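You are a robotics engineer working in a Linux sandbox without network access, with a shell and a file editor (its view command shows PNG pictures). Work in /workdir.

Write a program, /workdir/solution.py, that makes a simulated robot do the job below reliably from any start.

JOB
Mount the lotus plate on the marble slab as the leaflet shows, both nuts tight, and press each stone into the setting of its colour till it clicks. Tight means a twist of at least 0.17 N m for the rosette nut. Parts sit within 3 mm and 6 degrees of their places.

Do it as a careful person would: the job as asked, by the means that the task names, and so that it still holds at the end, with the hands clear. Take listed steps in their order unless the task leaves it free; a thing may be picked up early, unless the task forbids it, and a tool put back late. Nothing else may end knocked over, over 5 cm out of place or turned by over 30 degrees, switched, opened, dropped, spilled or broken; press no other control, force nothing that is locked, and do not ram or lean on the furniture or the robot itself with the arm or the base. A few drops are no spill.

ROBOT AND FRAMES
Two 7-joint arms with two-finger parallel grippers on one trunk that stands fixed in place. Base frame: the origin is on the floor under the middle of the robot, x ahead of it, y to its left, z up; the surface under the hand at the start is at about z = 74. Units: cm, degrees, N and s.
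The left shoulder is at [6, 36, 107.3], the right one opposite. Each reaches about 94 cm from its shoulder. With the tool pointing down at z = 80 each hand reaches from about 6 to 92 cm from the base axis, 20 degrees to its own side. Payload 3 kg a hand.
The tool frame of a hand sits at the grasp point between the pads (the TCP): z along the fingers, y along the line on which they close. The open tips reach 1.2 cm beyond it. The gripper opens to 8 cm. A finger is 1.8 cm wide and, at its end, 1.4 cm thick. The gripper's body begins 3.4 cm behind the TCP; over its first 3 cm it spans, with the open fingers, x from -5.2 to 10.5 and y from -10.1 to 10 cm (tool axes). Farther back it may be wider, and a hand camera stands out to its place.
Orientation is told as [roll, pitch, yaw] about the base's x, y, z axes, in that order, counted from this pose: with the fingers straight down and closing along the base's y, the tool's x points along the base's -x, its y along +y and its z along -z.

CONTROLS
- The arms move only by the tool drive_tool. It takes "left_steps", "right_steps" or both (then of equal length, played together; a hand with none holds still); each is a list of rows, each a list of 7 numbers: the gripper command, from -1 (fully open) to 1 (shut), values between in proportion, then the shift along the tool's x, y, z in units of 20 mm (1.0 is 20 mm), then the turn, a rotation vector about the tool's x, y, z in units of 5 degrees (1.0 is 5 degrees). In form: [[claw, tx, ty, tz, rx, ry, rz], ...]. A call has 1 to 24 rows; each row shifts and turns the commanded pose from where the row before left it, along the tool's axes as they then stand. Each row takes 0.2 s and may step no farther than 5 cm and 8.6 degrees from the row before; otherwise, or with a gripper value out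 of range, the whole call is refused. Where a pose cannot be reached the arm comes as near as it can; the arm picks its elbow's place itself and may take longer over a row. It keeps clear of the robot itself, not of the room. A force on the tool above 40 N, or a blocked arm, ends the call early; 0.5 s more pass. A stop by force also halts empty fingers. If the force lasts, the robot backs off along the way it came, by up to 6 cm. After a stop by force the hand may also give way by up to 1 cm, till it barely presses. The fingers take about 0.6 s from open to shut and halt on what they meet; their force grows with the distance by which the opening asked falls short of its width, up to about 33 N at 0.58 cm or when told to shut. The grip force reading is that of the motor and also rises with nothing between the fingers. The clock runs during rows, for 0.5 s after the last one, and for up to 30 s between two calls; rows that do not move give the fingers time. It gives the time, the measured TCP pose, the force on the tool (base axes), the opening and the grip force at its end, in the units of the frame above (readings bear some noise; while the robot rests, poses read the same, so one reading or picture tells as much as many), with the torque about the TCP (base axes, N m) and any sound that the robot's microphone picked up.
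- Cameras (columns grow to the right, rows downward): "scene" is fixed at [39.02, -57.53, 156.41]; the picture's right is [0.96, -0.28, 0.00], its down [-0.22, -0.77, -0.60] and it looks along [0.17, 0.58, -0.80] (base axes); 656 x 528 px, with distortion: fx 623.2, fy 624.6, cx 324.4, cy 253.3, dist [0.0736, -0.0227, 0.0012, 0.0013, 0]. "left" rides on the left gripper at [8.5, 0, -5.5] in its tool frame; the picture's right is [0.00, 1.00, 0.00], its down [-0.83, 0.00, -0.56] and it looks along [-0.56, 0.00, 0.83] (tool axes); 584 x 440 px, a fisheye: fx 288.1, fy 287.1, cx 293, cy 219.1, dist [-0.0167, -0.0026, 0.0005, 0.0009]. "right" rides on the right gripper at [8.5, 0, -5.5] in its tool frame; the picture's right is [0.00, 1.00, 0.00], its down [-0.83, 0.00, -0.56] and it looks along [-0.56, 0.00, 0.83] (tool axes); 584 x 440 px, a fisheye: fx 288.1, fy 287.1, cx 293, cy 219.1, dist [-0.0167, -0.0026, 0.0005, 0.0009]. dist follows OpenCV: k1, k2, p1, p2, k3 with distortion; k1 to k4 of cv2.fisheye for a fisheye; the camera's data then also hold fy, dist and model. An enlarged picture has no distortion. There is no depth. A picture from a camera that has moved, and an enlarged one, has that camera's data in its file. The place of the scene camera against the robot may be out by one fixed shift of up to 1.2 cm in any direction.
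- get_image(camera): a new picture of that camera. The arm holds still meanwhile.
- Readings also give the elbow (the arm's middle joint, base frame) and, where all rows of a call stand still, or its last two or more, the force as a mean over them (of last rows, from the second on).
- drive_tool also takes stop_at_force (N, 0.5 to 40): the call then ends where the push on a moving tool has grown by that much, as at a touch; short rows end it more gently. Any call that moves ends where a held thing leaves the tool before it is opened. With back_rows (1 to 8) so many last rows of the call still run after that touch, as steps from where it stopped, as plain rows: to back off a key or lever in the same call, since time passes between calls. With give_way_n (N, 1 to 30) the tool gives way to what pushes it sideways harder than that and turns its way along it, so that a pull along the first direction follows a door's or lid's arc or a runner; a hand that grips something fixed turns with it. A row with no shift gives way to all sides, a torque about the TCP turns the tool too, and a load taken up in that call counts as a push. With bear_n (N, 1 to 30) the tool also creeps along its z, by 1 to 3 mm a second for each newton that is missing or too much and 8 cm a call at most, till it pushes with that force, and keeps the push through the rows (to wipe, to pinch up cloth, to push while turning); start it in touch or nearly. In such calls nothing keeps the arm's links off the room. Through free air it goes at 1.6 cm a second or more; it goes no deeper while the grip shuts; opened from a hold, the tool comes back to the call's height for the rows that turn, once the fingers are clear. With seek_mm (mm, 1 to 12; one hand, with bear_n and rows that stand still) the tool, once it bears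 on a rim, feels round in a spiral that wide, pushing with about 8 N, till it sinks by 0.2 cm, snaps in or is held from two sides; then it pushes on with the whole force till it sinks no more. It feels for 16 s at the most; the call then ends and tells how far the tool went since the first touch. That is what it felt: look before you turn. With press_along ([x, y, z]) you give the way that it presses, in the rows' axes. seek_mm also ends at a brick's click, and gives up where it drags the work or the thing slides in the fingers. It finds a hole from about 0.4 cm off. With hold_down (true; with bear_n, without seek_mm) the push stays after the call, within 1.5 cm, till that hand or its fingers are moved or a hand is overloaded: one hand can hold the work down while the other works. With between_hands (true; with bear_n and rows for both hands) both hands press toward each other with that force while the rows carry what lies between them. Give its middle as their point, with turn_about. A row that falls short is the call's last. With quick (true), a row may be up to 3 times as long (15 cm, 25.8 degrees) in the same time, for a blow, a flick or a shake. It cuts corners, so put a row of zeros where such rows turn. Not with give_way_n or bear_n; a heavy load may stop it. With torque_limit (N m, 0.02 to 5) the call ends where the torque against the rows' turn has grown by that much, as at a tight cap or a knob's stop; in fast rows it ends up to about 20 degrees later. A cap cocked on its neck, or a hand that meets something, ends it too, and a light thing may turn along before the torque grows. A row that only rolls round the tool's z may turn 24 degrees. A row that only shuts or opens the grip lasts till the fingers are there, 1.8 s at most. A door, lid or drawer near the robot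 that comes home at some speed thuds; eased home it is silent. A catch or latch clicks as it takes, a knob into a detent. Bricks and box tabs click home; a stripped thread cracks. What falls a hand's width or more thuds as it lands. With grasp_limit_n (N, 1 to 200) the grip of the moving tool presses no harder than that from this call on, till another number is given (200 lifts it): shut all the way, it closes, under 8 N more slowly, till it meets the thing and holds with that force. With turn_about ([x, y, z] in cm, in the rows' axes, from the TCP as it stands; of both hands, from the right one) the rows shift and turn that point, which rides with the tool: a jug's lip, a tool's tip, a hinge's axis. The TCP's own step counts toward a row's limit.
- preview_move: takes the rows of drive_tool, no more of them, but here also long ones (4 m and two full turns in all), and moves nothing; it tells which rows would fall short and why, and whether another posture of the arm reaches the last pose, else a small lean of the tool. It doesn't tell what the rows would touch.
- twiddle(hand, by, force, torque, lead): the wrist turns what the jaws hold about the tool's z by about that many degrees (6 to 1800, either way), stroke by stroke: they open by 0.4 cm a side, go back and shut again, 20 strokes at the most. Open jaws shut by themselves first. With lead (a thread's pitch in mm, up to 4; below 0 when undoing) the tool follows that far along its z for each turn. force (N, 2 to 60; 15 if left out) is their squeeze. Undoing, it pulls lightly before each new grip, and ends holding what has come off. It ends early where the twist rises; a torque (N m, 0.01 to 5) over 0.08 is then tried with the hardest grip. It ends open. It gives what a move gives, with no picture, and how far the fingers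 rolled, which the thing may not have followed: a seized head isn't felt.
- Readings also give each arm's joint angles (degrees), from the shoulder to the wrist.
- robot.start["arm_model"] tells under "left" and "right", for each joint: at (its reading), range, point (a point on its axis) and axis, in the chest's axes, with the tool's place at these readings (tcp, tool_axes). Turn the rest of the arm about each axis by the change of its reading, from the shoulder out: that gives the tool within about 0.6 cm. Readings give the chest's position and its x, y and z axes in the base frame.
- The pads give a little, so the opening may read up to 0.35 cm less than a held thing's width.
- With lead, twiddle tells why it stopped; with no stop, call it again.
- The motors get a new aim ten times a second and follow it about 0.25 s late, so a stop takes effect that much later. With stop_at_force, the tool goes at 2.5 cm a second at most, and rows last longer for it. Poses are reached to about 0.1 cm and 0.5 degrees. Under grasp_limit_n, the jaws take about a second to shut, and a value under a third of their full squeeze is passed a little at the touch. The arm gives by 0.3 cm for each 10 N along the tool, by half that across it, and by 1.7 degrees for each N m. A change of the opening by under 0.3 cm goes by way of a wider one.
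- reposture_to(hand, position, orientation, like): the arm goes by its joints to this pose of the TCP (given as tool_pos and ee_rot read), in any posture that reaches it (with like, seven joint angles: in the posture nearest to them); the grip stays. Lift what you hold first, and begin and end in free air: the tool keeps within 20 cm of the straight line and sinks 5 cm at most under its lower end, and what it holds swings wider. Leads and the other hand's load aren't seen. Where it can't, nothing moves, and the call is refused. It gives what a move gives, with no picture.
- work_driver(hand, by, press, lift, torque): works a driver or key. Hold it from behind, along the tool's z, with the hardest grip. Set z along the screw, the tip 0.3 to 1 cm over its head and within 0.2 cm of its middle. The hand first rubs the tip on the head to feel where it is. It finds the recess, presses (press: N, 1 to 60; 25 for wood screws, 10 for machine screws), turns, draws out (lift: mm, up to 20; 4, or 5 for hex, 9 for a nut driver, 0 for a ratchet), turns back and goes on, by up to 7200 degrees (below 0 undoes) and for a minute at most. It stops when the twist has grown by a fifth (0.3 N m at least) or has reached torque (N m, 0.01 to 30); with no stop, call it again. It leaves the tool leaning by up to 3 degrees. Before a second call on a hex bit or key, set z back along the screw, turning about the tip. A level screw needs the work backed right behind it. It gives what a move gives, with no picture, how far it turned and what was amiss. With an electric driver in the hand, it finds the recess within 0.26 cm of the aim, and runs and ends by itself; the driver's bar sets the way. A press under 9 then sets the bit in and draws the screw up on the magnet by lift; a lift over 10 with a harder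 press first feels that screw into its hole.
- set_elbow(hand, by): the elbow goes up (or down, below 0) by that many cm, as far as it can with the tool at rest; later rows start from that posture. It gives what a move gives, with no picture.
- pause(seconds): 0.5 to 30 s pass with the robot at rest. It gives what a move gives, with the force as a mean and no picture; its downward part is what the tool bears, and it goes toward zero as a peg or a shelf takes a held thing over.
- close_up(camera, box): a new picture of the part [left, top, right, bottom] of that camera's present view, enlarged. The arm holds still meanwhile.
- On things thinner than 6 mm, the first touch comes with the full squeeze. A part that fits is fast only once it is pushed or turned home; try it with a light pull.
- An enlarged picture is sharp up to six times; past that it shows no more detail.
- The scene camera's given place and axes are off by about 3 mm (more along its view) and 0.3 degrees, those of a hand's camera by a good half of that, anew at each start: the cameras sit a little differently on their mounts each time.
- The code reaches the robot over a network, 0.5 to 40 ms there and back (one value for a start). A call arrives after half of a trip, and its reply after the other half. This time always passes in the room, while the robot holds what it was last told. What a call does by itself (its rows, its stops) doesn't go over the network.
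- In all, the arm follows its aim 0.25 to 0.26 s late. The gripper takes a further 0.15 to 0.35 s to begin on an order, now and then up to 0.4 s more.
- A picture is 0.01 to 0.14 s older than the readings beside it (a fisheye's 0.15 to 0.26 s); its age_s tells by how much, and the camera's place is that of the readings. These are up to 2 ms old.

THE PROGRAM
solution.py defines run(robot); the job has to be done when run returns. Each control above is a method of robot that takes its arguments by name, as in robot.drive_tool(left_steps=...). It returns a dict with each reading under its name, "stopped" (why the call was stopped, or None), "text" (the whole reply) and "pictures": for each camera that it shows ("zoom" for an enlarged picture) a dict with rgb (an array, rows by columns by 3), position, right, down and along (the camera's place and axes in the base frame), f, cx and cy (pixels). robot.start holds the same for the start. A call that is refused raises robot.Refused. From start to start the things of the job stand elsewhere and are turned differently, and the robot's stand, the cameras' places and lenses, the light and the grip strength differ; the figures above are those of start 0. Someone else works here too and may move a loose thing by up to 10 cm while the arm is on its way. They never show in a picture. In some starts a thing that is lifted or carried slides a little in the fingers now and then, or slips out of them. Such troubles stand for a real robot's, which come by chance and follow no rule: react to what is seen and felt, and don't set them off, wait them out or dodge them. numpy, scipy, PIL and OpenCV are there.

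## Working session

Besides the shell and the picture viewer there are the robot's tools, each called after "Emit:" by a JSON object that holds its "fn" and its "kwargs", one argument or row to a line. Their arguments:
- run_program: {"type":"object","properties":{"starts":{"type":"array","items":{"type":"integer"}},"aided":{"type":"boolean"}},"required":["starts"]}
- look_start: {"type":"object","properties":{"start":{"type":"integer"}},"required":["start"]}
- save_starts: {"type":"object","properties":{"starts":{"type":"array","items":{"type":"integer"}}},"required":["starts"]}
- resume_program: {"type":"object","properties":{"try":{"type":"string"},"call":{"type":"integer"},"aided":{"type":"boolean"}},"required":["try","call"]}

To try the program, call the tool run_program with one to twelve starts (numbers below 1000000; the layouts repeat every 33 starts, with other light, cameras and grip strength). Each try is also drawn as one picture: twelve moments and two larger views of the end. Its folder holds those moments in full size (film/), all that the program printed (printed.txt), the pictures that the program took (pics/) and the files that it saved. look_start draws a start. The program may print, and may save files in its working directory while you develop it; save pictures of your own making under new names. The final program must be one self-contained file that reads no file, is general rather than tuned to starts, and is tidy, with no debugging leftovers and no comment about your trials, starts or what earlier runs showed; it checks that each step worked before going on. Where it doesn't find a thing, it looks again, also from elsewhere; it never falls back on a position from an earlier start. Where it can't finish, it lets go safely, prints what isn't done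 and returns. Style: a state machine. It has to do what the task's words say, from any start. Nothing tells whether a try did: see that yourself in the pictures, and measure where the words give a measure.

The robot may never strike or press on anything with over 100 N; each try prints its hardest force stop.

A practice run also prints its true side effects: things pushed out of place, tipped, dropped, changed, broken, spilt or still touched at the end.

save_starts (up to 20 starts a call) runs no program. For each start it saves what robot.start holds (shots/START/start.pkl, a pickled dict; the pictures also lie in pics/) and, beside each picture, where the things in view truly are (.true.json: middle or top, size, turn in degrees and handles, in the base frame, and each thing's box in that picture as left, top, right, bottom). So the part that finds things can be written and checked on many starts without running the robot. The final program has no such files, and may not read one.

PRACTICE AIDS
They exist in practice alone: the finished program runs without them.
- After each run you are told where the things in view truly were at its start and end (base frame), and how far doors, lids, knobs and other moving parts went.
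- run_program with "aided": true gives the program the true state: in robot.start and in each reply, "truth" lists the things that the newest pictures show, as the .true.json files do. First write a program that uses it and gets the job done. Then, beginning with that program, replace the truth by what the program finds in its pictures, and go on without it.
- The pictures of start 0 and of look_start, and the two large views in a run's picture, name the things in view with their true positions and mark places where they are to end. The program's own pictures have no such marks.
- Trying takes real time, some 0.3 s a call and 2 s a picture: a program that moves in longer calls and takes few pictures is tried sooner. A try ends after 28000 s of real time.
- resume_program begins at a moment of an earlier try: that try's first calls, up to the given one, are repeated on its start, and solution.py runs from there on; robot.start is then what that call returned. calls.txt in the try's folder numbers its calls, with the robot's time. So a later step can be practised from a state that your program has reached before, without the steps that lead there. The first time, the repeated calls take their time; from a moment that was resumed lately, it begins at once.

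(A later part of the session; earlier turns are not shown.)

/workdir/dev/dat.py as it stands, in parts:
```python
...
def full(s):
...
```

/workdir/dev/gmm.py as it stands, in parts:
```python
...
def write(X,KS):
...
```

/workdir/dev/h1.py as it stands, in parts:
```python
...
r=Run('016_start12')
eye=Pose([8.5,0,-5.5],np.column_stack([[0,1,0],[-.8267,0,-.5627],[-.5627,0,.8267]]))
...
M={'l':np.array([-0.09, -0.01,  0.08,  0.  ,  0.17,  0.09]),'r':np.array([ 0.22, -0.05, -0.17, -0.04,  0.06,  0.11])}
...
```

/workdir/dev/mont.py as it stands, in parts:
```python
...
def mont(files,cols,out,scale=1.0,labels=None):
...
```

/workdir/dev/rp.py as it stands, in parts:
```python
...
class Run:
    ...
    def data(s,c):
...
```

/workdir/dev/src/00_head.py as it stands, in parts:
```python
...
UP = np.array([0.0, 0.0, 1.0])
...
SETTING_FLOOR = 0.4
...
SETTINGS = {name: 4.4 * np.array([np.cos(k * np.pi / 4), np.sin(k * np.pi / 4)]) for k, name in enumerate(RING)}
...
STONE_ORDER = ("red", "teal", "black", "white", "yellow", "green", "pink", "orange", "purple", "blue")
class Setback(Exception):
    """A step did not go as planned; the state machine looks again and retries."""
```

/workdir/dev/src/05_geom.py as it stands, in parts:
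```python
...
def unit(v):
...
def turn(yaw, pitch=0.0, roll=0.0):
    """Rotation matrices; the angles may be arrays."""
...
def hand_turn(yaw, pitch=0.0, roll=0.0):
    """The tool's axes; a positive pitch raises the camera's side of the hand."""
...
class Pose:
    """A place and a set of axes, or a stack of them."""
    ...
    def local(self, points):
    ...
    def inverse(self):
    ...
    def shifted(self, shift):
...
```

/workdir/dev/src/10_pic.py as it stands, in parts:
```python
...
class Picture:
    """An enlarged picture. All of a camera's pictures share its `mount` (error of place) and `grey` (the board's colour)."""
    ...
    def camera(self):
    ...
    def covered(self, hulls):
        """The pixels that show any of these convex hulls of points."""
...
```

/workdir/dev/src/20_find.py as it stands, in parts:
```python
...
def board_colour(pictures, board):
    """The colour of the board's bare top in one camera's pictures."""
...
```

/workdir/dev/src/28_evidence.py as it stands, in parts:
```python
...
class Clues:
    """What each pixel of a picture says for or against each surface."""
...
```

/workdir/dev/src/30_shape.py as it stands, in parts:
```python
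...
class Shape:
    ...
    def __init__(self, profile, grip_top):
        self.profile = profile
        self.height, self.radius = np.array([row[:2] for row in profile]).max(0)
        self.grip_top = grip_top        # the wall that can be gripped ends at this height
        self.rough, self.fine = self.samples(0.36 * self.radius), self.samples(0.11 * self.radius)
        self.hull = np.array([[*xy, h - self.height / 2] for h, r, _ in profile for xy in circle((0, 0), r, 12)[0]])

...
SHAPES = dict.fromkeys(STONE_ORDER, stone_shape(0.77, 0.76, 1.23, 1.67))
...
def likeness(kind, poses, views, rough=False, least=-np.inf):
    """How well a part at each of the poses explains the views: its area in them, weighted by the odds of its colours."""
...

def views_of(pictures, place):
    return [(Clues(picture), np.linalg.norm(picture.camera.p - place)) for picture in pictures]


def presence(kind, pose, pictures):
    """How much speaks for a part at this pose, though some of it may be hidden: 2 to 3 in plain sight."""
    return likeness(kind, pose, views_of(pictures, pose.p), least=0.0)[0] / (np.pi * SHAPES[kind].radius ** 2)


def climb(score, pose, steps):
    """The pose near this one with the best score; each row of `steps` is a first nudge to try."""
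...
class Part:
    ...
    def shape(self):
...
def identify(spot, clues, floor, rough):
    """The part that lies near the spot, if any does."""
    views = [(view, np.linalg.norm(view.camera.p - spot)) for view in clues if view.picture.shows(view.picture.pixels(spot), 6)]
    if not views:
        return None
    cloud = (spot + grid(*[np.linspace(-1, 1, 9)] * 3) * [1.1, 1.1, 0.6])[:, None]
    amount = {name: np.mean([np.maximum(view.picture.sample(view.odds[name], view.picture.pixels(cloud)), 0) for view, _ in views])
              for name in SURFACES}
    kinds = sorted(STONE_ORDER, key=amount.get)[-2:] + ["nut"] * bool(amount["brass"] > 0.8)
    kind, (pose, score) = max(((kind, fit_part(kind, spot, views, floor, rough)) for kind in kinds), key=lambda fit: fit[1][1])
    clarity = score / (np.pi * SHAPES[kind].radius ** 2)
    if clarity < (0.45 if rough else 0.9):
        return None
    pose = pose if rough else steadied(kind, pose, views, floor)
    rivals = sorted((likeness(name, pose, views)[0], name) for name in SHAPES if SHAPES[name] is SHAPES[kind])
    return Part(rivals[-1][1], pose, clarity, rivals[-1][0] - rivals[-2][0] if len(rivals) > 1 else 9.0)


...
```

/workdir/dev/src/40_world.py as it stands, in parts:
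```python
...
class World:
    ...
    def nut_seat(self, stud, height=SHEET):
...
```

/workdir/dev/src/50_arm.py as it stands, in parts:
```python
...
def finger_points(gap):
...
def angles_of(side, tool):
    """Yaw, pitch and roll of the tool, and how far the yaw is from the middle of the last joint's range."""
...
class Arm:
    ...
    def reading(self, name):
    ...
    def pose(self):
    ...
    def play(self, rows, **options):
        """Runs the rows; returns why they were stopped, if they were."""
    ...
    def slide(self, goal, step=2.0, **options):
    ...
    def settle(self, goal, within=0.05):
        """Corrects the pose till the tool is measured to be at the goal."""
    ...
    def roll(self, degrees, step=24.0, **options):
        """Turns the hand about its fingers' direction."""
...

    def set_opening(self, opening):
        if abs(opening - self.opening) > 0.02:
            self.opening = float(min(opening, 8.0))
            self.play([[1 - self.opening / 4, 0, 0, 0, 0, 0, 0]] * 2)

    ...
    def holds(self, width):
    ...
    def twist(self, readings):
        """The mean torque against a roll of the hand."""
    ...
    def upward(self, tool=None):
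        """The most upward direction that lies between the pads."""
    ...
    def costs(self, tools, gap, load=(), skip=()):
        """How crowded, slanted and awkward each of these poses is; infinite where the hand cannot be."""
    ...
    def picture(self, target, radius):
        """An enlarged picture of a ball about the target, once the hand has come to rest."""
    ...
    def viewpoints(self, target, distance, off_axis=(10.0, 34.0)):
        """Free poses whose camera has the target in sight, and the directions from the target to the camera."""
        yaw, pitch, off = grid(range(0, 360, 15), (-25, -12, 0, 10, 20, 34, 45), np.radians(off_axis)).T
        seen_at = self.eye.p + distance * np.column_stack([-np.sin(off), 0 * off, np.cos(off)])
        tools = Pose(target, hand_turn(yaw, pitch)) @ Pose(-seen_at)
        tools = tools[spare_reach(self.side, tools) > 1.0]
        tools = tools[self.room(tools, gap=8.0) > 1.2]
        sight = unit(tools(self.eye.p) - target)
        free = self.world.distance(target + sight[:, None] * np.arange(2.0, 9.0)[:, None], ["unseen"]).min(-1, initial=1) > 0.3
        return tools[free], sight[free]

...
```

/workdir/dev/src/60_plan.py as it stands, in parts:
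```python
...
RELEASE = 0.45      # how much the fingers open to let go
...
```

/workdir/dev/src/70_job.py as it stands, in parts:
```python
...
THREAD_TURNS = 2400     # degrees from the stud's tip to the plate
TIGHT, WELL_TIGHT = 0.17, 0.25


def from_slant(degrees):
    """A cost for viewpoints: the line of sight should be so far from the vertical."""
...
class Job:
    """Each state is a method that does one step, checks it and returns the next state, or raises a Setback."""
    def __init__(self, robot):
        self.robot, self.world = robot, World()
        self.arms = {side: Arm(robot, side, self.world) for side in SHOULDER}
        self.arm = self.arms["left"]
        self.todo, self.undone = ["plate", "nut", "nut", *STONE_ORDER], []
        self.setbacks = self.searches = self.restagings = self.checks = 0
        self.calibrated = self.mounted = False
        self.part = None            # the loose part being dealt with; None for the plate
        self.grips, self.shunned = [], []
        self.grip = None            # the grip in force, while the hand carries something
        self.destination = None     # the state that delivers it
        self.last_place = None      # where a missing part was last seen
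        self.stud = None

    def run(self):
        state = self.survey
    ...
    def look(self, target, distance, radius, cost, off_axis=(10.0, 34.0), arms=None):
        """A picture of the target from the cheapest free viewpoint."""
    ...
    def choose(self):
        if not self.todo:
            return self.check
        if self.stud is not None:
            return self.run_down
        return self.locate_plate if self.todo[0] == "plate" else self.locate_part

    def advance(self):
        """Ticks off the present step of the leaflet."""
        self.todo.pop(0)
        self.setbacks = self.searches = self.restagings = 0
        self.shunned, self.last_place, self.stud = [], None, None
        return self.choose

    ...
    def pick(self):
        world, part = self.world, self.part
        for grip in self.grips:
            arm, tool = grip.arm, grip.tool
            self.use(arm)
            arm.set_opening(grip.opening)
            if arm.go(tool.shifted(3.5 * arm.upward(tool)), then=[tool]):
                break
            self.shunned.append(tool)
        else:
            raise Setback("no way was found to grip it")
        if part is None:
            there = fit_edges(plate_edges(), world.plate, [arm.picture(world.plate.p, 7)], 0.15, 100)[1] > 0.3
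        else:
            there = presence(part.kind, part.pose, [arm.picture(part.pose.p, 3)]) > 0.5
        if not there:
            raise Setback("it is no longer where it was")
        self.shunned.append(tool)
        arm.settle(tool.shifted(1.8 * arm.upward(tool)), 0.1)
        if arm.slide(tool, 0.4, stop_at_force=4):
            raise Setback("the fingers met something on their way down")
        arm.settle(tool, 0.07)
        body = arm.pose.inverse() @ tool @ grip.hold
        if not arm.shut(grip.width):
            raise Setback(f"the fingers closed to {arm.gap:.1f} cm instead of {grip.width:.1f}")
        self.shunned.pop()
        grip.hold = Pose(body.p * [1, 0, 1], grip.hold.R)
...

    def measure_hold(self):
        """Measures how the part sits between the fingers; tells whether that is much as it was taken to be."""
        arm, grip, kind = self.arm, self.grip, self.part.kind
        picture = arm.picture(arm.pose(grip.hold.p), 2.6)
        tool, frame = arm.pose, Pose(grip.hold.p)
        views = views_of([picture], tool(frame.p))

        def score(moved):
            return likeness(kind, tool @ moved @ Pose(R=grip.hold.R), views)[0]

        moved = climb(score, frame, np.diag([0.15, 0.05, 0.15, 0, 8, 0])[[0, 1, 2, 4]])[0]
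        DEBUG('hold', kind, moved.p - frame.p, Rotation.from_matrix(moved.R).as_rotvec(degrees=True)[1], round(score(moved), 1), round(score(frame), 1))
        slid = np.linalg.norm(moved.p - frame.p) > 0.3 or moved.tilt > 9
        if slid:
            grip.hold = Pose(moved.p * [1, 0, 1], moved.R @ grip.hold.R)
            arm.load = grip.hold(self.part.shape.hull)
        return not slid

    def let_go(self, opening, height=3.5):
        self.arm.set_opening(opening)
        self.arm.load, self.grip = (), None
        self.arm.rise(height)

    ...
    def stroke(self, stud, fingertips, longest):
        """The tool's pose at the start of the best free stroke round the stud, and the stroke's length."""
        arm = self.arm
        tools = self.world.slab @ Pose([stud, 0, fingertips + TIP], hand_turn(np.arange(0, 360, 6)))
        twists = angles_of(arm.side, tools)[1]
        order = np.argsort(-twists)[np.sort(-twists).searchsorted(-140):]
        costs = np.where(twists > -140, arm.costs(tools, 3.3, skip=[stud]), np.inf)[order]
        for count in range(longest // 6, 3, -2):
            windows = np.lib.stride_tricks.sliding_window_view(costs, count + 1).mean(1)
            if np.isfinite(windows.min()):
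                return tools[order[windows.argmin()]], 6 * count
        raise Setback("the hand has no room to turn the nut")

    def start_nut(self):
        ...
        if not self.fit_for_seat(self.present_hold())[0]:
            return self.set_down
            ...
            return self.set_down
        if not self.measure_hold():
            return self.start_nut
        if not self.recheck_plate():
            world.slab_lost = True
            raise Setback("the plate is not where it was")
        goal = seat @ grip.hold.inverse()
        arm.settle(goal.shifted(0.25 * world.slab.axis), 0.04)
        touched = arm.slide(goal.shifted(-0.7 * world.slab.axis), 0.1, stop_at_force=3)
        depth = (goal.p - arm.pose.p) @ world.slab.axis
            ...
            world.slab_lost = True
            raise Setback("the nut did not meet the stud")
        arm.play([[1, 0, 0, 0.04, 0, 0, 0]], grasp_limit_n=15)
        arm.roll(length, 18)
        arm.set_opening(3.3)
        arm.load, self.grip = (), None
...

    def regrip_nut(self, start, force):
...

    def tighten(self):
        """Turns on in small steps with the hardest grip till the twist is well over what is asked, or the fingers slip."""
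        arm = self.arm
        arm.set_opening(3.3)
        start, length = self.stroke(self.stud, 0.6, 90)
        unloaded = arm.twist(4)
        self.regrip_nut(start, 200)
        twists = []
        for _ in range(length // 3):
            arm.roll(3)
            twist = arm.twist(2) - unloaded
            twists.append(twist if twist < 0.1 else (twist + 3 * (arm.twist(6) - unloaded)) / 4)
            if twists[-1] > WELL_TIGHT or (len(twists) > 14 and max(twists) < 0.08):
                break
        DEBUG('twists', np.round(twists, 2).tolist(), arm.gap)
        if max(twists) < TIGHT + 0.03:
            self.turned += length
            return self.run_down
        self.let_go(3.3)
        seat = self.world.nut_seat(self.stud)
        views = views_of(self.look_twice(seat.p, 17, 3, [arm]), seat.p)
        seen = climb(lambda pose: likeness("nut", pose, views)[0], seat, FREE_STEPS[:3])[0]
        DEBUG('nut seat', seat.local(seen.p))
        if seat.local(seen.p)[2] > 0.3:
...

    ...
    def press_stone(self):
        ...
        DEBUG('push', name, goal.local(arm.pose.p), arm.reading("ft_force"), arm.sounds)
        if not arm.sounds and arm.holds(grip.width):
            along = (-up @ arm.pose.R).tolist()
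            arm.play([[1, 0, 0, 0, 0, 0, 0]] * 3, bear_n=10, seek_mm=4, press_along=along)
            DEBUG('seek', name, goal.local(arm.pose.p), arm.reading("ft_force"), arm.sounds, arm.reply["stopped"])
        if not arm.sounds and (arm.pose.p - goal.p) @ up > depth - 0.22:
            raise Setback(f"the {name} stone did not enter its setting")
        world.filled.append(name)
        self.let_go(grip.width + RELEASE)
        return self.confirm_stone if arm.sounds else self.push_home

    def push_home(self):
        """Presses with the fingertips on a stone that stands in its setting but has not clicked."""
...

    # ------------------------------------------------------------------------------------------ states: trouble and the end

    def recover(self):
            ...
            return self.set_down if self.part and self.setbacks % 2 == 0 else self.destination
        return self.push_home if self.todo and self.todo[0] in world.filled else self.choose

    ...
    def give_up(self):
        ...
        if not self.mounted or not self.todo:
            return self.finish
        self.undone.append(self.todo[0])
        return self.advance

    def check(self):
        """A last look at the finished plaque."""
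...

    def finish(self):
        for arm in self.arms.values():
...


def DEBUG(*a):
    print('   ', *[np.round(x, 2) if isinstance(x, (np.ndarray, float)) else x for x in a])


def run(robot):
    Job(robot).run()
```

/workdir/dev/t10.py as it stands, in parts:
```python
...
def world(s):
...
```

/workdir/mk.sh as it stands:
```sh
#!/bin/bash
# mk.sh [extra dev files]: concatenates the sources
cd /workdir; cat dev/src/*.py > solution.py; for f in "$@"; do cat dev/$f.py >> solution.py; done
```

Emit:
{"fn": "resume_program", "kwargs": {
  "try": "runs/016_start12",
  "call": 198,
  "aided": true
}}

```text
start 12: the program ran to its end; ended at 589 s after 343 calls; force stops 0; side effects: none; picture: runs/020_start12/film.png
truly, at the start (base frame, cm): marble slab middle [66.0, 0.0, 77.0], turned -90.0 degrees; lotus plate middle [70.5, 22.8, 76.0], turned 0.0 degrees; rosette nut middle [52.8, 7.3, 76.1], turned -42.0 degrees; rosette nut middle [47.0, 5.7, 74.9], turned 109.0 degrees; white stone middle [82.0, -3.3, 76.0], turned 15.0 degrees; purple stone middle [78.3, -8.1, 76.0], turned 22.0 degrees; orange stone middle [55.3, -19.9, 76.0], turned -133.0 degrees; teal stone middle [74.9, -21.4, 76.0], turned -138.0 degrees; pink stone middle [81.4, 0.1, 76.0], turned -56.0 degrees; green stone middle [80.0, -14.4, 76.0], turned 153.0 degrees; black stone middle [77.0, -27.3, 76.0], turned 20.0 degrees; red stone middle [47.8, -7.0, 75.4], turned 92.0 degrees; blue stone middle [64.4, -15.1, 76.0], turned 96.0 degrees; yellow stone middle [81.3, -24.0, 76.0], turned 97.0 degrees; grey work board middle [67.0, 0.0, 74.6], turned -90.0 degrees; blue work t-shirt middle [64.9, 44.1, 79.0]
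truly, at the end (base frame, cm): marble slab middle [66.0, 0.0, 77.0], turned -90.0 degrees; lotus plate middle [67.9, 0.0, 78.2], turned -90.0 degrees; rosette nut middle [52.8, 7.3, 76.1], turned -42.0 degrees; rosette nut middle [66.0, 8.8, 78.7], turned -99.0 degrees; white stone middle [82.0, -3.3, 76.0], turned 15.0 degrees; purple stone middle [78.3, -8.1, 76.0], turned 22.0 degrees; orange stone middle [55.3, -19.9, 76.0], turned -133.0 degrees; pink stone middle [81.4, 0.1, 76.0], turned -56.0 degrees; black stone middle [77.0, -27.3, 76.0], turned 20.0 degrees; red stone middle [47.8, -7.0, 75.4], turned 92.0 degrees; blue stone middle [64.4, -15.1, 76.0], turned 96.0 degrees; yellow stone middle [81.3, -24.0, 76.0], turned 97.0 degrees; grey work board middle [67.0, 0.0, 74.6], turned -90.0 degrees; plaque leaflet middle [95.0, -3.9, 87.3], turned -92.0 degrees; blue work t-shirt middle [64.9, 44.1, 79.0]; washing basket middle [73.5, 44.4, 77.0], turned -90.0 degrees
31.0 [65.96  8.81 79.4 ] [([66.0, 8.8, 78.7], 152.0)] 39.4 [-1.   2.7 -0.1]
229.9 0.06 0.05 2.4 [ 3.3 -1.5 -4.8] 79.37 -73.0
231.9 0.028 0.055 2.4 [-1.   0.9 -2.9] 79.38 -75.0
234.0 0.035 0.029 2.4 [-0.2 -0.2 -3.8] 79.39 -77.0
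235.9 0.077 0.047 2.4 [-1.2  1.  -3.1] 79.39 -79.0
237.9 0.033 0.052 2.4 [ 0.2 -1.5 -3.9] 79.4 -81.0
239.9 0.077 0.072 2.4 [ 1.6 -4.  -5.1] 79.4 -82.0
241.8 0.08 0.053 2.4 [ 2.2 -1.6 -0.4] 79.4 -84.0
243.7 0.08 0.077 2.4 [ 0.3 -0.2 -0.8] 79.41 -86.0
245.8 0.078 0.096 2.4 [ 0.2 -1.1  0.3] 79.41 -88.0
247.7 0.155 0.091 2.4 [ 0.7  0.2 -0.6] 79.42 -89.0
249.5 0.12 0.103 2.4 [ 0.4  0.2 -0.2] 79.42 -90.0
251.6 0.191 0.155 2.4 [-0.2 -1.4  0. ] 79.43 -92.0
253.7 0.238 0.094 2.41 [ 0.4 -0.3  2.1] 79.42 -94.0
255.4 0.266 0.163 2.41 [-0.4  0.8  0.2] 79.42 -95.0
257.6 0.227 0.112 2.43 [ 0.2  0.1 -0.7] 79.42 -97.0
259.5 0.193 0.175 2.43 [ 2.8  0.9 -0.7] 79.42 -97.0
261.6 0.243 0.094 2.44 [-0.6  0.  -0.1] 79.41 -98.0
263.7 0.226 0.095 2.45 [0.2 0.4 1.1] 79.41 -98.0
265.5 0.086 0.109 2.46 [-0.6  1.1  2.3] 79.41 -98.0
267.5 0.05 0.116 2.49 [ 0.4 -0.5 -0.6] 79.41 -99.0
269.7 0.203 0.139 2.5 [-0.5  0.8  0.7] 79.4 -99.0
271.7 0.114 0.095 2.48 [-0.1  0.9 -0.3] 79.4 -99.0
273.7 0.108 0.137 2.48 [-0.8 -0.8  0.2] 79.4 -99.0
275.8 0.081 0.059 2.48 [ 2.2  0.3 -0.8] 79.4 -99.0
278.0 -0.173 0.077 2.5 [-0.9  0.5  2.7] 79.4 -99.0
[([66.0, 8.8, 78.7], -99.0)]
```

```bash
cd /workdir; ./mk.sh; cat dev/src/20_find.py | sed -n 1,125p
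```

```text
# ---------------------------------------------------------------------------------------------- the large things

class TopView:
    """Pictures laid out on a level plane; each spot is taken from the camera that stood most nearly above it."""

    def __init__(self, pictures, level, step=0.2):
        cameras = np.array([picture.camera.p for picture in pictures])
        aims = np.array([picture.spot(level) for picture in pictures])
        self.step, self.level = step, level
        self.corner = aims[:, :2].min(0) - 24
        self.x, self.y = np.meshgrid(*(np.arange(low, high + 24, step) for low, high in zip(self.corner, aims.max(0))),
                                     indexing="ij")
        points = np.stack([self.x, self.y, np.full_like(self.x, level)], -1)
        self.rgb = np.zeros(points.shape, np.float32)
        nearest = np.full(self.x.shape, np.inf)
        for picture, camera in zip(pictures, cameras):
            pixels = picture.pixels(points)
            distance = np.where(picture.shows(pixels), np.linalg.norm(points - camera, axis=-1), np.inf)
            self.rgb[distance < nearest] = picture.sample(picture.balanced(1.0), pixels)[distance < nearest]
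            nearest = np.minimum(nearest, distance)
        self.seen = np.isfinite(nearest)

    def match(self, layers, yaws):
        """The level pose that best fits layers of (map, points on the thing, their weights), and its score."""
        half = int(max(np.linalg.norm(points, axis=1).max() for _, points, _ in layers) / self.step) + 2
        best = None, -np.inf
        for yaw in yaws:
            score = 0
            for image, points, weights in layers:
                kernel = np.zeros((2 * half + 1,) * 2, np.float32)
                cells = np.round(points @ turn(yaw)[:2, :2].T / self.step).astype(int) + half
                np.add.at(kernel, tuple(cells.T), weights)
                score = score + cv2.filter2D(np.float32(image * self.seen), -1, kernel, borderType=cv2.BORDER_CONSTANT)
            cell = np.unravel_index(score.argmax(), score.shape)
            if score[cell] > best[1]:
                best = Pose([self.x[cell], self.y[cell], self.level], turn(yaw)), score[cell]
        return best


def rectangle(width, height, spacing=0.5):
    """Points on the outline of a rectangle about the origin, and their outward normals."""
    points, normals = [], []
    for normal, depth, length in (((1, 0), width, height), ((-1, 0), width, height), ((0, 1), height, width), ((0, -1), height, width)):
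        along = np.linspace(-1, 1, max(int(length / spacing), 2))[:, None] * (length / 2 - 0.3)
        points.append(np.multiply(normal, depth / 2) + along * normal[::-1])
        normals.append(np.tile(normal, (len(along), 1)))
    return np.vstack(points), np.vstack(normals).astype(float)


def circle(centre, radius, count):
    normals = np.column_stack([f(np.arange(count) * 2 * np.pi / count) for f in (np.cos, np.sin)])
    return centre + radius * normals, normals


def bands(outline, *offsets_and_weights):
    """Template points at some offsets from an outline."""
    points, normals = outline
    return (np.vstack([points + offset * normals for offset, _ in offsets_and_weights]),
            np.repeat([weight / len(points) for _, weight in offsets_and_weights], len(points)))


def warmth(rgb):
    return (rgb[..., 0] - rgb[..., 2]) / (rgb[..., 0] + rgb[..., 2] + 0.1)


def find_board(pictures):
    """The board, by the thin wooden band round it."""
    view = TopView(pictures, BOARD_Z)
    wood = np.clip(warmth(view.rgb) / 0.25, 0, 1)
    pose, score = view.match([(wood, *bands(rectangle(*BOARD_SIZE[:2]), (-0.45, 1), (-1.5, -0.7), (0.7, -0.3)))], range(-12, 13))
    return pose if score > 0.35 else None


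def find_leaflet(pictures, board):
    """The foot of the leaflet: where the dark mat beyond the board gives way to white paper."""
    view = TopView(pictures, TABLE_Z, 0.1)
    beyond = board.local(np.stack([view.x, view.y, view.x], -1))[..., 0] - BOARD_SIZE[0] / 2
    pale = ndimage.gaussian_filter(np.log(view.rgb[..., 0] + 0.05) - 2 * np.maximum(warmth(view.rgb) - 0.25, 0), 1)
    rise = np.clip(np.roll(pale, -2, 0) - np.roll(pale, 2, 0), 0, 1) * (beyond > 1.0) * ndimage.binary_erosion(view.seen, iterations=5)
    line = np.column_stack([np.zeros(85), np.linspace(-21, 21, 85)])
    pose, score = view.match([(rise, line, np.full(85, 1 / 85))], np.arange(-10, 10.1, 0.5))
    return pose if score > 0.35 else None


def find_slab(pictures, leaflet):
    """The slab, by its pale top and the label on it."""
    view = TopView(pictures, BOARD_Z + SLAB_SIZE[2], 0.25)
    pale = np.clip((view.rgb.min(-1) - 1.0) / 0.4, 0, 1) * (view.x < leaflet.p[0])
    outline = bands(rectangle(*SLAB_SIZE[:2]), (-4.0, 0.3), (-0.6, 0.7), (0.6, -0.7))
    pose, score = view.match([(pale, *outline)], range(0, 180, 3))
    label = bands(rectangle(*LABEL_SIZE), (-0.3, 1))[0] + [0, LABEL_Y]

    def brass_on_label(slab):
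        return np.mean(warmth(view.rgb)[tuple(((slab(np.c_[label, 0 * label[:, 0]])[:, :2] - view.corner) / view.step).round().astype(int).T)])

    return max((pose, pose @ Pose(R=turn(180))), key=brass_on_label) if score > 0.4 else None


def find_plate(pictures, level, leaflet):
    """The plate, by its pale outline and the ring of colours on it."""
    view = TopView(pictures, level + SETTING_FLOOR)
    red, green, blue = np.moveaxis(np.log(view.rgb + 0.12), -1, 0)
    hue = np.stack([red - green, blue - green]) * (leaflet.local(np.dstack([view.x, view.y, view.x]))[..., 0] < 0)
    hue /= np.linalg.norm(hue, axis=0) + 0.2
    names = [name for name in SETTINGS if name not in ("black", "white")]
    spots = np.vstack([circle(SETTINGS[name], 0.4, 6)[0] for name in names])
    hues = np.repeat([unit(np.array(COLOURS[name][0][1:3], float)) for name in names], 6, axis=0) / len(spots)
    pale = np.clip(green / 0.4, 0, 1)
    layers = [(hue[0], spots, hues[:, 0]), (hue[1], spots, hues[:, 1]),
              (pale, *bands(circle((0, 0), DISC_RADIUS, 40), (-0.6, 0.15), (0.7, -0.15))),
              (pale, *bands(rectangle(2 * EAR_END, 2 * EAR_HALF_WIDTH), (-0.5, 0.2), (0.5, -0.2)))]
    pose, score = view.match(layers, range(0, 360, 5))
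    return pose.shifted(-SETTING_FLOOR * UP) if score > 0.33 else None


def board_colour(pictures, board):
    """The colour of the board's bare top in one camera's pictures."""
    points = board(grid(np.linspace(-14, 14, 29), np.linspace(-30, 30, 61), [0]))[:, None]
    colours = np.vstack([picture.sample(picture.rgb, picture.pixels(points))[picture.shows(picture.pixels(points))]
                         for picture in pictures]).astype(float)
    brightness = colours.mean(1)
    typical = np.percentile(brightness, 35)
    return np.median(colours[(brightness > 0.8 * typical) & (brightness < 1.25 * typical)], axis=0)
```

```bash
cd /workdir/dev; cat > h2.py <<'E'
from h1 import *
calls=sorted(r.files)[:6]
G={'l':np.full(3,85.),'r':np.full(3,85.)}
P=[S.Picture(r.data(c),M[s],G[s]) for c,s in zip(calls,'lllrrr')]
board=Pose([67,0,75.2])
for s in 'lr': G[s][:]=S.board_colour([p for p,q in zip(P,'lllrrr') if q==s],board)
def case(c,k,p,lean,side):
    pic=S.Picture(r.data(c),M[side],G[side]); tool=pic.told@eye.inverse()
    pic.fingers=[tool(f+0.0*np.sign(f-f.mean(0))) for f in S.finger_points(2*S.SHAPES[k].radius-0.08)]
    return pic,tool,Pose(p,S.hand_turn(0,lean).T)
if __name__=='__main__':
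  print(G); ims=[]
  for cs in C:
    pic,tool,hold=case(*cs); k=cs[1]
    cl=S.Clues(pic); a=cl.odds['brass']; b=cl.odds[k if k!='nut' else 'brass']
    im=np.uint8(np.dstack([(b+3)*42,(a+3)*42,(a+3)*42])); im[pic.covered(pic.fingers)]//=2
    ims.append(im[92:492,92:492])
  mont(ims,4,'../view/a.png',0.7,[f'{c[0]} {c[1]}' for c in C])
E
python3 h2.py
```

```text
{'l': array([69., 70., 72.]), 'r': array([71., 74., 74.])}
```

View /workdir/view/a.png

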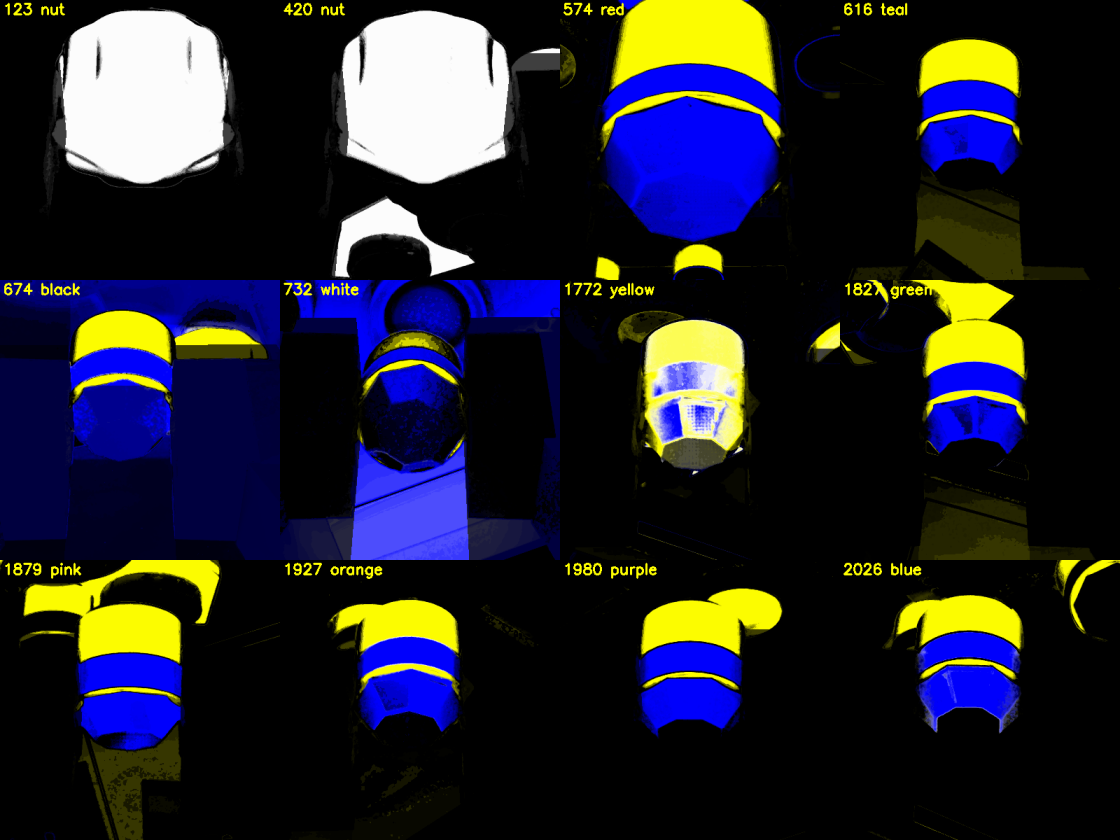

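```bash
cd /workdir/dev; cat > h3.py <<'E'
from h2 import *
from scipy.spatial.transform import Rotation
def measure(pic,tool,hold,k,least,free=False):
    frame=Pose(hold.p); views=S.views_of([pic],tool(frame.p))
    down=-S.unit((UP@tool.R)*[1,0,1])
    def score(m): return S.likeness(k,tool@m@Pose(R=hold.R),views,least=least)[0]/(np.pi*S.SHAPES[k].radius**2)-(m.tilt/25)**2*0.3
    st=[np.r_[0.15*down,0,0,0],[0,0,0,0,6,0]]
    m,sc=S.climb(score,frame,st)
    return m,sc,score(frame)
for least in(0,-1):
  print('least',least)
  for cs in C:
    pic,tool,hold=case(*cs); k=cs[1]; o=[]
    for dz,rot in((0,0),(-.4,0),(.3,0),(0,15),(-.3,-15)):
        h=Pose(hold.p+[0,0,dz],turn(0,rot)@hold.R)
        m,sc,s0=measure(pic,tool,h,k,least); got=m@Pose(R=h.R)
        o.append(f"{got.p[2]-hold.p[2]:5.2f} {Rotation.from_matrix(got.R@hold.R.T).as_rotvec(degrees=True)[1]:4.0f} {sc:.1f}/{s0:.1f} |")
    print(f'{k:7}',*o)
E
python3 h3.py
```

```text
least 0
nut     -0.00    3 3.3/3.3 | -0.01    3 3.1/2.6 | -0.00    3 3.4/3.0 |  0.03    7 3.2/3.1 | -0.03   -7 3.1/2.8 |
nut      0.02    3 3.3/3.3 |  0.02    3 3.2/2.6 |  0.02    3 3.4/3.1 |  0.04    8 3.3/3.2 | -0.02   -6 3.1/2.9 |
red      0.09    1 3.2/3.1 |  0.09    1 3.0/2.1 |  0.09    1 3.3/2.7 |  0.18    5 3.1/2.6 |  0.06   -0 3.0/2.6 |
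teal     0.03    1 2.7/2.7 | -0.00    1 2.6/1.2 |  0.06    1 2.8/2.1 |  0.17   11 2.6/2.2 | -0.01   -1 2.5/1.8 |
black    0.10    1 2.2/1.9 |  0.10    1 2.1/0.6 |  0.10    1 2.3/1.6 |  0.12    3 2.1/1.5 |  0.08   -0 2.0/1.0 |
white   -0.15    1 0.6/0.5 | -2.35   -4 3.3/0.8 |  0.40    4 0.6/0.6 |  0.13   12 0.6/0.4 | -2.48  -17 3.4/0.5 |
yellow   0.01    1 2.6/2.6 | -0.03    0 2.5/1.6 |  0.03    1 2.7/2.0 |  0.08    9 2.5/2.3 | -0.05   -2 2.4/2.0 |
green    0.05    2 2.7/2.6 |  0.02    1 2.6/1.1 |  0.08    2 2.8/2.2 |  0.17    9 2.6/2.1 | -0.00   -0 2.5/1.7 |
pink    -0.01    0 3.3/3.3 | -0.11   -1 3.2/1.9 |  0.05    0 3.4/2.4 |  0.01    2 3.2/2.7 | -0.11   -3 3.1/2.7 |
orange   0.10    2 2.7/2.3 |  0.10    2 2.6/1.0 |  0.10    2 2.8/2.1 |  0.20    8 2.6/1.9 |  0.08    1 2.5/1.4 |
purple   0.03    2 2.8/2.8 | -0.01    2 2.7/1.3 |  0.16    8 2.9/2.3 |  0.19   12 2.8/2.3 | -0.03   -1 2.6/2.0 |
blue     0.20    2 2.7/2.0 |  0.28    7 2.5/1.0 |  0.28    7 2.8/2.4 |  0.31    9 2.7/1.7 |  0.17    0 2.4/1.1 |
least -1
nut      0.01    4 3.2/3.2 |  0.01    4 3.1/2.4 |  0.01    4 3.3/2.9 |  0.03    7 3.2/3.1 | -0.00   -3 3.0/2.6 |
nut      0.04    4 3.3/3.3 |  0.03    4 3.2/2.4 |  0.04    4 3.4/3.0 |  0.04    8 3.3/3.2 |  0.02   -2 3.1/2.7 |
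red      0.09    1 3.1/2.9 |  0.09    1 3.0/1.6 |  0.09    1 3.2/2.4 |  0.30    9 2.9/2.1 |  0.07    0 2.9/2.3 |
teal     0.04    1 2.5/2.4 |  0.00    1 2.3/0.3 |  0.07    2 2.5/1.5 |  0.07    3 2.4/1.6 |  0.00    0 2.2/1.2 |
black    0.10    1 2.1/1.7 |  0.10    1 2.0/-0.1 |  0.10    1 2.2/1.2 |  0.12    3 2.0/1.1 |  0.08    0 1.9/0.5 |
white   -0.15    1 -0.3/-0.5 | -2.35  -13 2.8/-0.1 |  1.47   -6 0.3/-0.3 |  0.11   11 -0.4/-0.6 | -2.48  -24 3.0/-0.3 |
yellow   0.02    1 2.2/2.2 | -0.02    1 2.1/1.0 |  0.04    1 2.3/1.5 |  0.06    5 2.1/1.9 | -0.03   -1 2.0/1.5 |
green    0.07    3 2.4/2.3 |  0.03    2 2.3/0.2 |  0.10    3 2.5/1.7 |  0.20   11 2.4/1.5 |  0.01    1 2.2/1.1 |
pink    -0.01    1 3.2/3.1 | -0.10    0 3.0/1.1 |  0.06    1 3.3/1.8 |  0.01    2 3.1/2.4 | -0.10   -2 3.0/2.3 |
orange   0.11    3 2.4/1.9 |  0.11    3 2.3/-0.0 |  0.12    3 2.5/1.6 |  0.21    9 2.3/1.3 |  0.09    1 2.2/0.6 |
purple   0.05    3 2.6/2.5 |  0.01    3 2.4/0.4 |  0.08    3 2.7/1.8 |  0.19   12 2.6/1.8 | -0.01    0 2.3/1.4 |
blue     0.21    4 2.4/1.4 |  0.21    4 2.3/-0.0 |  0.22    4 2.5/1.9 |  0.31    9 2.4/1.0 |  0.19    2 2.2/0.2 |
```

```bash
cd /workdir; python3 - <<'E'
import re
p='dev/src/70_job.py'; s=open(p).read()
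def rep(a,b,cnt=1):
    global s
    assert s.count(a)>=1,a
    s=s.replace(a,b,cnt)
def cut(start,end,new):
    global s
    i=s.index(start); j=s.index(end,i); s=s[:i]+new+s[j:]
rep("TIGHT, WELL_TIGHT = 0.17, 0.25\n","TIGHT = 0.17            # N m\nNUT_OPENING = 3.3\n")
rep("self.setbacks = self.searches = self.restagings = self.checks = 0","self.setbacks = self.searches = self.restagings = 0")
rep("        self.stud = None\n\n    def run","        self.stud = None            # the stud whose nut is being turned\n        self.turned = 0.0           # how far it has been turned\n\n    def run")
rep("            return self.check\n","            return self.finish\n")
rep("""        if part is None:
            there = fit_edges""","""        self.shunned.append(tool)
        if part is None:
            there = fit_edges""")
rep("""            raise Setback("it is no longer where it was")
        self.shunned.append(tool)
""","""            raise Setback("it is no longer where it was")
""")
cut("    def measure_hold(self):","    def let_go",'''    def measure_hold(self):
        """Measures how far the part has slid down or tipped between the fingers; tells whether that is little."""
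        arm, grip, kind = self.arm, self.grip, self.part.kind
        middle = Pose(grip.hold.p)
        views = views_of([arm.picture(arm.pose(middle.p), 2.6)], arm.pose(middle.p))
        tool = arm.pose

        def score(moved):
            strain = np.sum((moved.p - middle.p) ** 2) / 3 + (moved.tilt / 45) ** 2
            return likeness(kind, tool @ moved @ Pose(R=grip.hold.R), views, least=0.0)[0] / SHAPES[kind].section - strain

        moved, best = climb(score, middle, [np.r_[0.2 * arm.upward() @ tool.R, 0, 0, 0], [0, 0, 0, 0, 8, 0]])
        DEBUG('hold', kind, moved.p - middle.p, Rotation.from_matrix(moved.R).as_rotvec(degrees=True)[1], best, score(middle))
        slid = best > score(middle) + 0.3 and (np.linalg.norm(moved.p - middle.p) > 0.3 or moved.tilt > 8)
        if slid:
            grip.hold = moved @ Pose(R=grip.hold.R)
            arm.load = grip.hold(self.part.shape.hull)
        return not slid

''')
rep("""        if not self.measure_hold():
            return self.start_nut
""","""        if not self.measure_hold():
            raise Setback("the nut slid in the fingers")
""")
cut("        touched = arm.slide(goal.shifted(-0.7","        arm.play([[1, 0, 0, 0.04",'''        arm.slide(goal.shifted(-0.8 * up), 0.1, stop_at_force=3)
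        DEBUG('nut touch', goal.local(arm.pose.p), arm.reading("ft_force"), length)
        if (goal.p - arm.pose.p) @ up < 0.35:
            arm.seek(-up, 5, 3)
            DEBUG('nut seek', goal.local(arm.pose.p), arm.reading("ft_force"), arm.reply["stopped"])
        if not 0.3 < (goal.p - arm.pose.p) @ up < 0.72 or not arm.holds(grip.width):
            world.slab_lost = True
            raise Setback("the nut did not go onto the stud")
''')
rep("        arm.settle(goal.shifted(0.25 * world.slab.axis), 0.04)\n","        arm.settle(goal.shifted(0.25 * up), 0.04)\n")
rep("        goal = seat @ grip.hold.inverse()\n        arm.settle(goal.shifted(0.25","        goal, up = seat @ grip.hold.inverse(), world.slab.axis\n        arm.settle(goal.shifted(0.25")
s=s.replace("set_opening(3.3)","set_opening(NUT_OPENING)").replace("arm.costs(tools, 3.3,","arm.costs(tools, NUT_OPENING,")
cut("    def tighten(self):","        seat = self.world.nut_seat(self.stud)",'''    def tighten(self):
        """Turns on with the hardest grip till the fingers begin to ride up on the flutes, and measures the twist there."""
        arm = self.arm
        arm.set_opening(NUT_OPENING)
        start, length = self.stroke(self.stud, 0.75, 120)
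        unloaded = arm.twist(6)
        self.regrip_nut(start, 200)
        narrowest, twists = arm.gap, []
        for _ in range(length // 2):
            arm.roll(2)
            narrowest = min(narrowest, arm.gap)
            STEP(arm, unloaded)
            if arm.gap > narrowest + 0.055:
                break
            twists = twists + [arm.twist(8) - unloaded] if arm.gap > narrowest + 0.005 else []
        else:
            self.turned += length
            return self.run_down
        DEBUG('twists', np.round(twists, 2).tolist(), narrowest, arm.gap, arm.reading("grasp_force"))
        if not twists or np.mean(twists[-4:]) < TIGHT:
            raise Setback("the nut is not tight yet")
        self.let_go(NUT_OPENING)
''')
rep("""        if not self.measure_hold():
            return self.press_stone
""","""        if not self.measure_hold():
            raise Setback("the stone slid in the fingers")
""")
cut("        if not arm.sounds and arm.holds(grip.width):","    # ------------------------------------------------------------------------------------------ states: trouble",'''        if not arm.sounds and arm.holds(grip.width):
            arm.seek(-up, 10, 4)
            DEBUG('seek', name, goal.local(arm.pose.p), arm.reading("ft_force"), arm.sounds, arm.reply["stopped"])
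        sunk = (arm.pose.p - goal.p) @ up < depth - 0.1
        if not sunk or not (arm.sounds or arm.resists_pull(up)):
            raise Setback(f"the {name} stone did not click into its setting")
        world.filled.append(name)
        self.let_go(grip.width + RELEASE)
        return self.advance

''')
rep("        return self.push_home if self.todo and self.todo[0] in world.filled else self.choose","        return self.choose")
cut("    def check(self):","    def finish","")
rep("        if self.stud is not None:\n            return self.run_down","        if self.stud is not None:\n            return self.tighten if self.turned > THREAD_TURNS else self.run_down")
cut("def DEBUG(*a):","def run(robot)","")
open(p,'w').write(s)

p='dev/src/50_arm.py'; s=open(p).read()
rep("    def set_opening(self, opening):",'''    def seek(self, direction, force, width):
        """Bears on a rim with what is held and feels round for the hole, `width` mm wide."""
        self.play([[1, 0, 0, 0, 0, 0, 0]] * 3, bear_n=force, seek_mm=width, press_along=(direction @ self.pose.R).tolist())

    def resists_pull(self, direction):
        """Tries with a light pull whether what is held is fast."""
        start = self.pose
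        self.slide(start.shifted(0.8 * direction), 0.1, stop_at_force=4 + max(self.reading("ft_force") @ direction, 0))
        return (self.pose.p - start.p) @ direction < 0.3

    def set_opening(self, opening):''')
rep("sight[:, None] * np.arange(2.0, 9.0)[:, None]","sight[:, None] * (distance / 6 + np.arange(7))[:, None]")
open(p,'w').write(s)

p='dev/src/30_shape.py'; s=open(p).read()
rep("        self.grip_top = grip_top ","        self.section = np.pi * self.radius ** 2\n        self.grip_top = grip_top ")
rep("least=0.0)[0] / (np.pi * SHAPES[kind].radius ** 2)","least=0.0)[0] / SHAPES[kind].section")
rep("clarity = score / (np.pi * SHAPES[kind].radius ** 2)","clarity = score / SHAPES[kind].section")
rep("""def views_of(pictures, place):
    return [(Clues(picture), np.linalg.norm(picture.camera.p - place)) for picture in pictures]
""",'''def views_of(pictures, place):
    """Clues to a known part and the distances to it; white counts for little, as much of the background is pale."""
    views = [(Clues(picture), np.linalg.norm(picture.camera.p - place)) for picture in pictures]
    for view, _ in views:
        np.minimum(view.odds["white"], 0.4, out=view.odds["white"])
    return views
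''')
open(p,'w').write(s)
E
cat > dev/log.py <<'E'


import time as _t
np.set_printoptions(suppress=True, linewidth=200)
_F = open('log.txt', 'w', buffering=1)
_print = print
_S = dict(truth=[], short=[])
def print(*a):
    _print(*a, file=_F); _S['short'].append(' '.join(map(str, a)))
def DEBUG(*a):
    _print('   ', *[np.round(x, 2) if isinstance(x, (np.ndarray, float)) else x for x in a], file=_F)
def STEP(arm, unloaded):
    DEBUG('step', round(angles_of(arm.side, arm.pose)[0][0], 1), arm.gap, -arm.reading('moment') @ arm.pose.axis - unloaded)
class _Spy:
    def __init__(s, r): s.r = r
    def __getattr__(s, n):
        f = getattr(s.r, n)
        if n in ('start', 'Refused'): return f
        def g(**k):
            o = f(**k)
            if n == 'close_up':
                _S['truth'] = o.get('truth', []); _S['n'] = _S.get('n', 0) + 1
                DEBUG('pic', _S['n'] - 1)
            if o.get('heard'): DEBUG('heard', o['heard'])
            if o.get('stopped') and 'torque_limit' not in k: DEBUG('stopped', o['stopped'][:110])
            return o
        return g
def _true(p):
    c = [t for t in _S['truth'] if 'centre' in t and np.linalg.norm(np.array(t['centre']) - p) < 2.5]
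    return [(t['name'], t['centre'], t.get('tilt')) for t in c]
def _wrap(name):
    f = getattr(Job, name)
    @functools.wraps(f)
    def g(self):
        a = self.arm; t = _t.process_time()
        _print(f"> {name} {self.todo[:1]} {a.side[0]} t={a.reply['time']:.0f} cpu={t:.0f}", file=_F)
        r = f(self)
        if name in ('plan_pick', 'locate_plate') and r == self.pick and self.grips:
            g = self.grips[0]; p = self.part
            DEBUG('plan', p and (p.kind, p.pose.p.round(2).tolist(), round(p.pose.tilt)), self.destination.__name__, g.arm.side, round(g.cost, 1), angles_of(g.arm.side, g.tool)[0].round(), g.hold.p.round(2), round(g.opening - g.width, 2), p and _true(p.pose.p))
        if name == 'set_down': _S['short'].append('set down ' + self.part.kind)
        if name == 'survey':
            DEBUG('parts', [(p.kind, *p.pose.p[:2].round().tolist(), round(p.pose.tilt)) for p in self.world.parts])
        if name == 'measure_slab':
            DEBUG('slab', self.world.slab.p.round(2), round(self.world.slab.yaw, 2), round(self.world.slab.tilt, 1), [a.mount.round(2) for a in self.arms.values()])
        return r
    setattr(Job, name, g)
for _n in 'survey measure_slab locate_plate locate_part search plan_pick pick set_down mount_plate start_nut run_down tighten press_stone recover find_slab_again give_up finish'.split():
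    _wrap(_n)
def _verdict(job):
    w = job.world; job.grip = None
    job.look(w.slab.p, 24, 13, from_slant(0))
    T = _S['truth']
    if not T: return
    sl = [t for t in T if 'slab' in t['name']][0]; f = Pose(w.slab.p, w.slab.R); f = f.shifted((np.array(sl['centre']) - f([0, 0, -0.4])) * [1, 1, 0]); bad = []
    for n in STONE_ORDER:
        t = [t for t in T if t['name'] == n + ' stone']
        e = f.local(t[0]['centre']) - [*SETTINGS[n], SETTING_FLOOR + SHAPES[n].height / 2 + 0.06] if t else np.full(3, 99.)
        if np.hypot(*e[:2]) > 0.35 or abs(e[2]) > 0.16: bad.append((n, e.round(2).tolist()))
    nuts = [f.local(t['centre']).round(1).tolist() for t in T if 'nut' in t['name']]
    print('VERDICT', 'stones OK' if not bad else bad, nuts)
def run(robot):
    job = Job(_Spy(robot))
    try:
        job.run()
        _verdict(job); job.finish()
    except Exception:
        import traceback; print(traceback.format_exc()[-700:])
    _print(f"cpu {_t.process_time():.0f};", ' | '.join(x[:700 if 'File' in x or 'VERD' in x else 70] for x in _S['short'])[-1100:])
E
./mk.sh log; cd dev; cat >> h3.py <<'E'
E
sed -i 's/for least in(0,-1)/for least in(0,)/; s/-(m.tilt\/25)\*\*2\*0.3/-(m.tilt\/45)**2-np.sum((m.p-frame.p)**2)\/3/' h3.py; python3 h3.py | grep -E "white|blue"; rm -f log.txt ../log.txt
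```

```text
white   -0.10    2 0.2/0.1 | -0.56    0 0.2/0.2 |  0.29    1 0.1/0.1 |  0.10   11 0.2/0.1 | -0.30  -15 0.1/0.1 |
blue     0.20    2 2.7/2.0 |  0.19    2 2.4/1.0 |  0.28    7 2.8/2.4 |  0.31    8 2.6/1.7 |  0.16   -1 2.4/1.1 |
```

```bash
cd /workdir/dev; cat > h4.py <<'E'
from h2 import *
for c,k,p in((702,'white',[82.1,-3.21,76.04]),(723,'white',[82.12,-3.2,76.04]),(665,'black',[77.1,-27.21,76.04]),(607,'teal',[75.01,-21.31,76.04])):
    pic=S.Picture(r.data(c),M['r'],G['r']); tool=pic.told@eye.inverse()
    pic.fingers=[tool(f) for f in S.finger_points(2.6)]
    print(k,[round(S.presence(k,Pose(np.array(p)+d),[pic]),2) for d in([0,0,0],[0,1,0],[1,0,0],[-1,0,0],[0,2.5,0],[2.5,0,0],[-2.5,0,0])])
E
python3 h4.py; rm -f log.txt
```

```text
white [np.float64(1.34), np.float64(0.33), np.float64(0.45), np.float64(0.24), np.float64(0.14), np.float64(0.36), np.float64(0.0)]
white [np.float64(0.54), np.float64(0.09), np.float64(0.08), np.float64(0.1), np.float64(0.0), np.float64(0.0), np.float64(0.0)]
black [np.float64(2.72), np.float64(0.7), np.float64(0.62), np.float64(0.62), np.float64(0.0), np.float64(0.0), np.float64(0.0)]
teal [np.float64(3.54), np.float64(1.4), np.float64(0.83), np.float64(0.76), np.float64(0.0), np.float64(0.0), np.float64(0.0)]
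```

```bash
cd /workdir; sed -i 's/\[arm.picture(part.pose.p, 3)\]) > 0.5/[arm.picture(part.pose.p, 3)]) > 0.45/' dev/src/70_job.py; ./mk.sh log; python3 -c "import ast;ast.parse(open('solution.py').read())"
```

```text
(no output)
```

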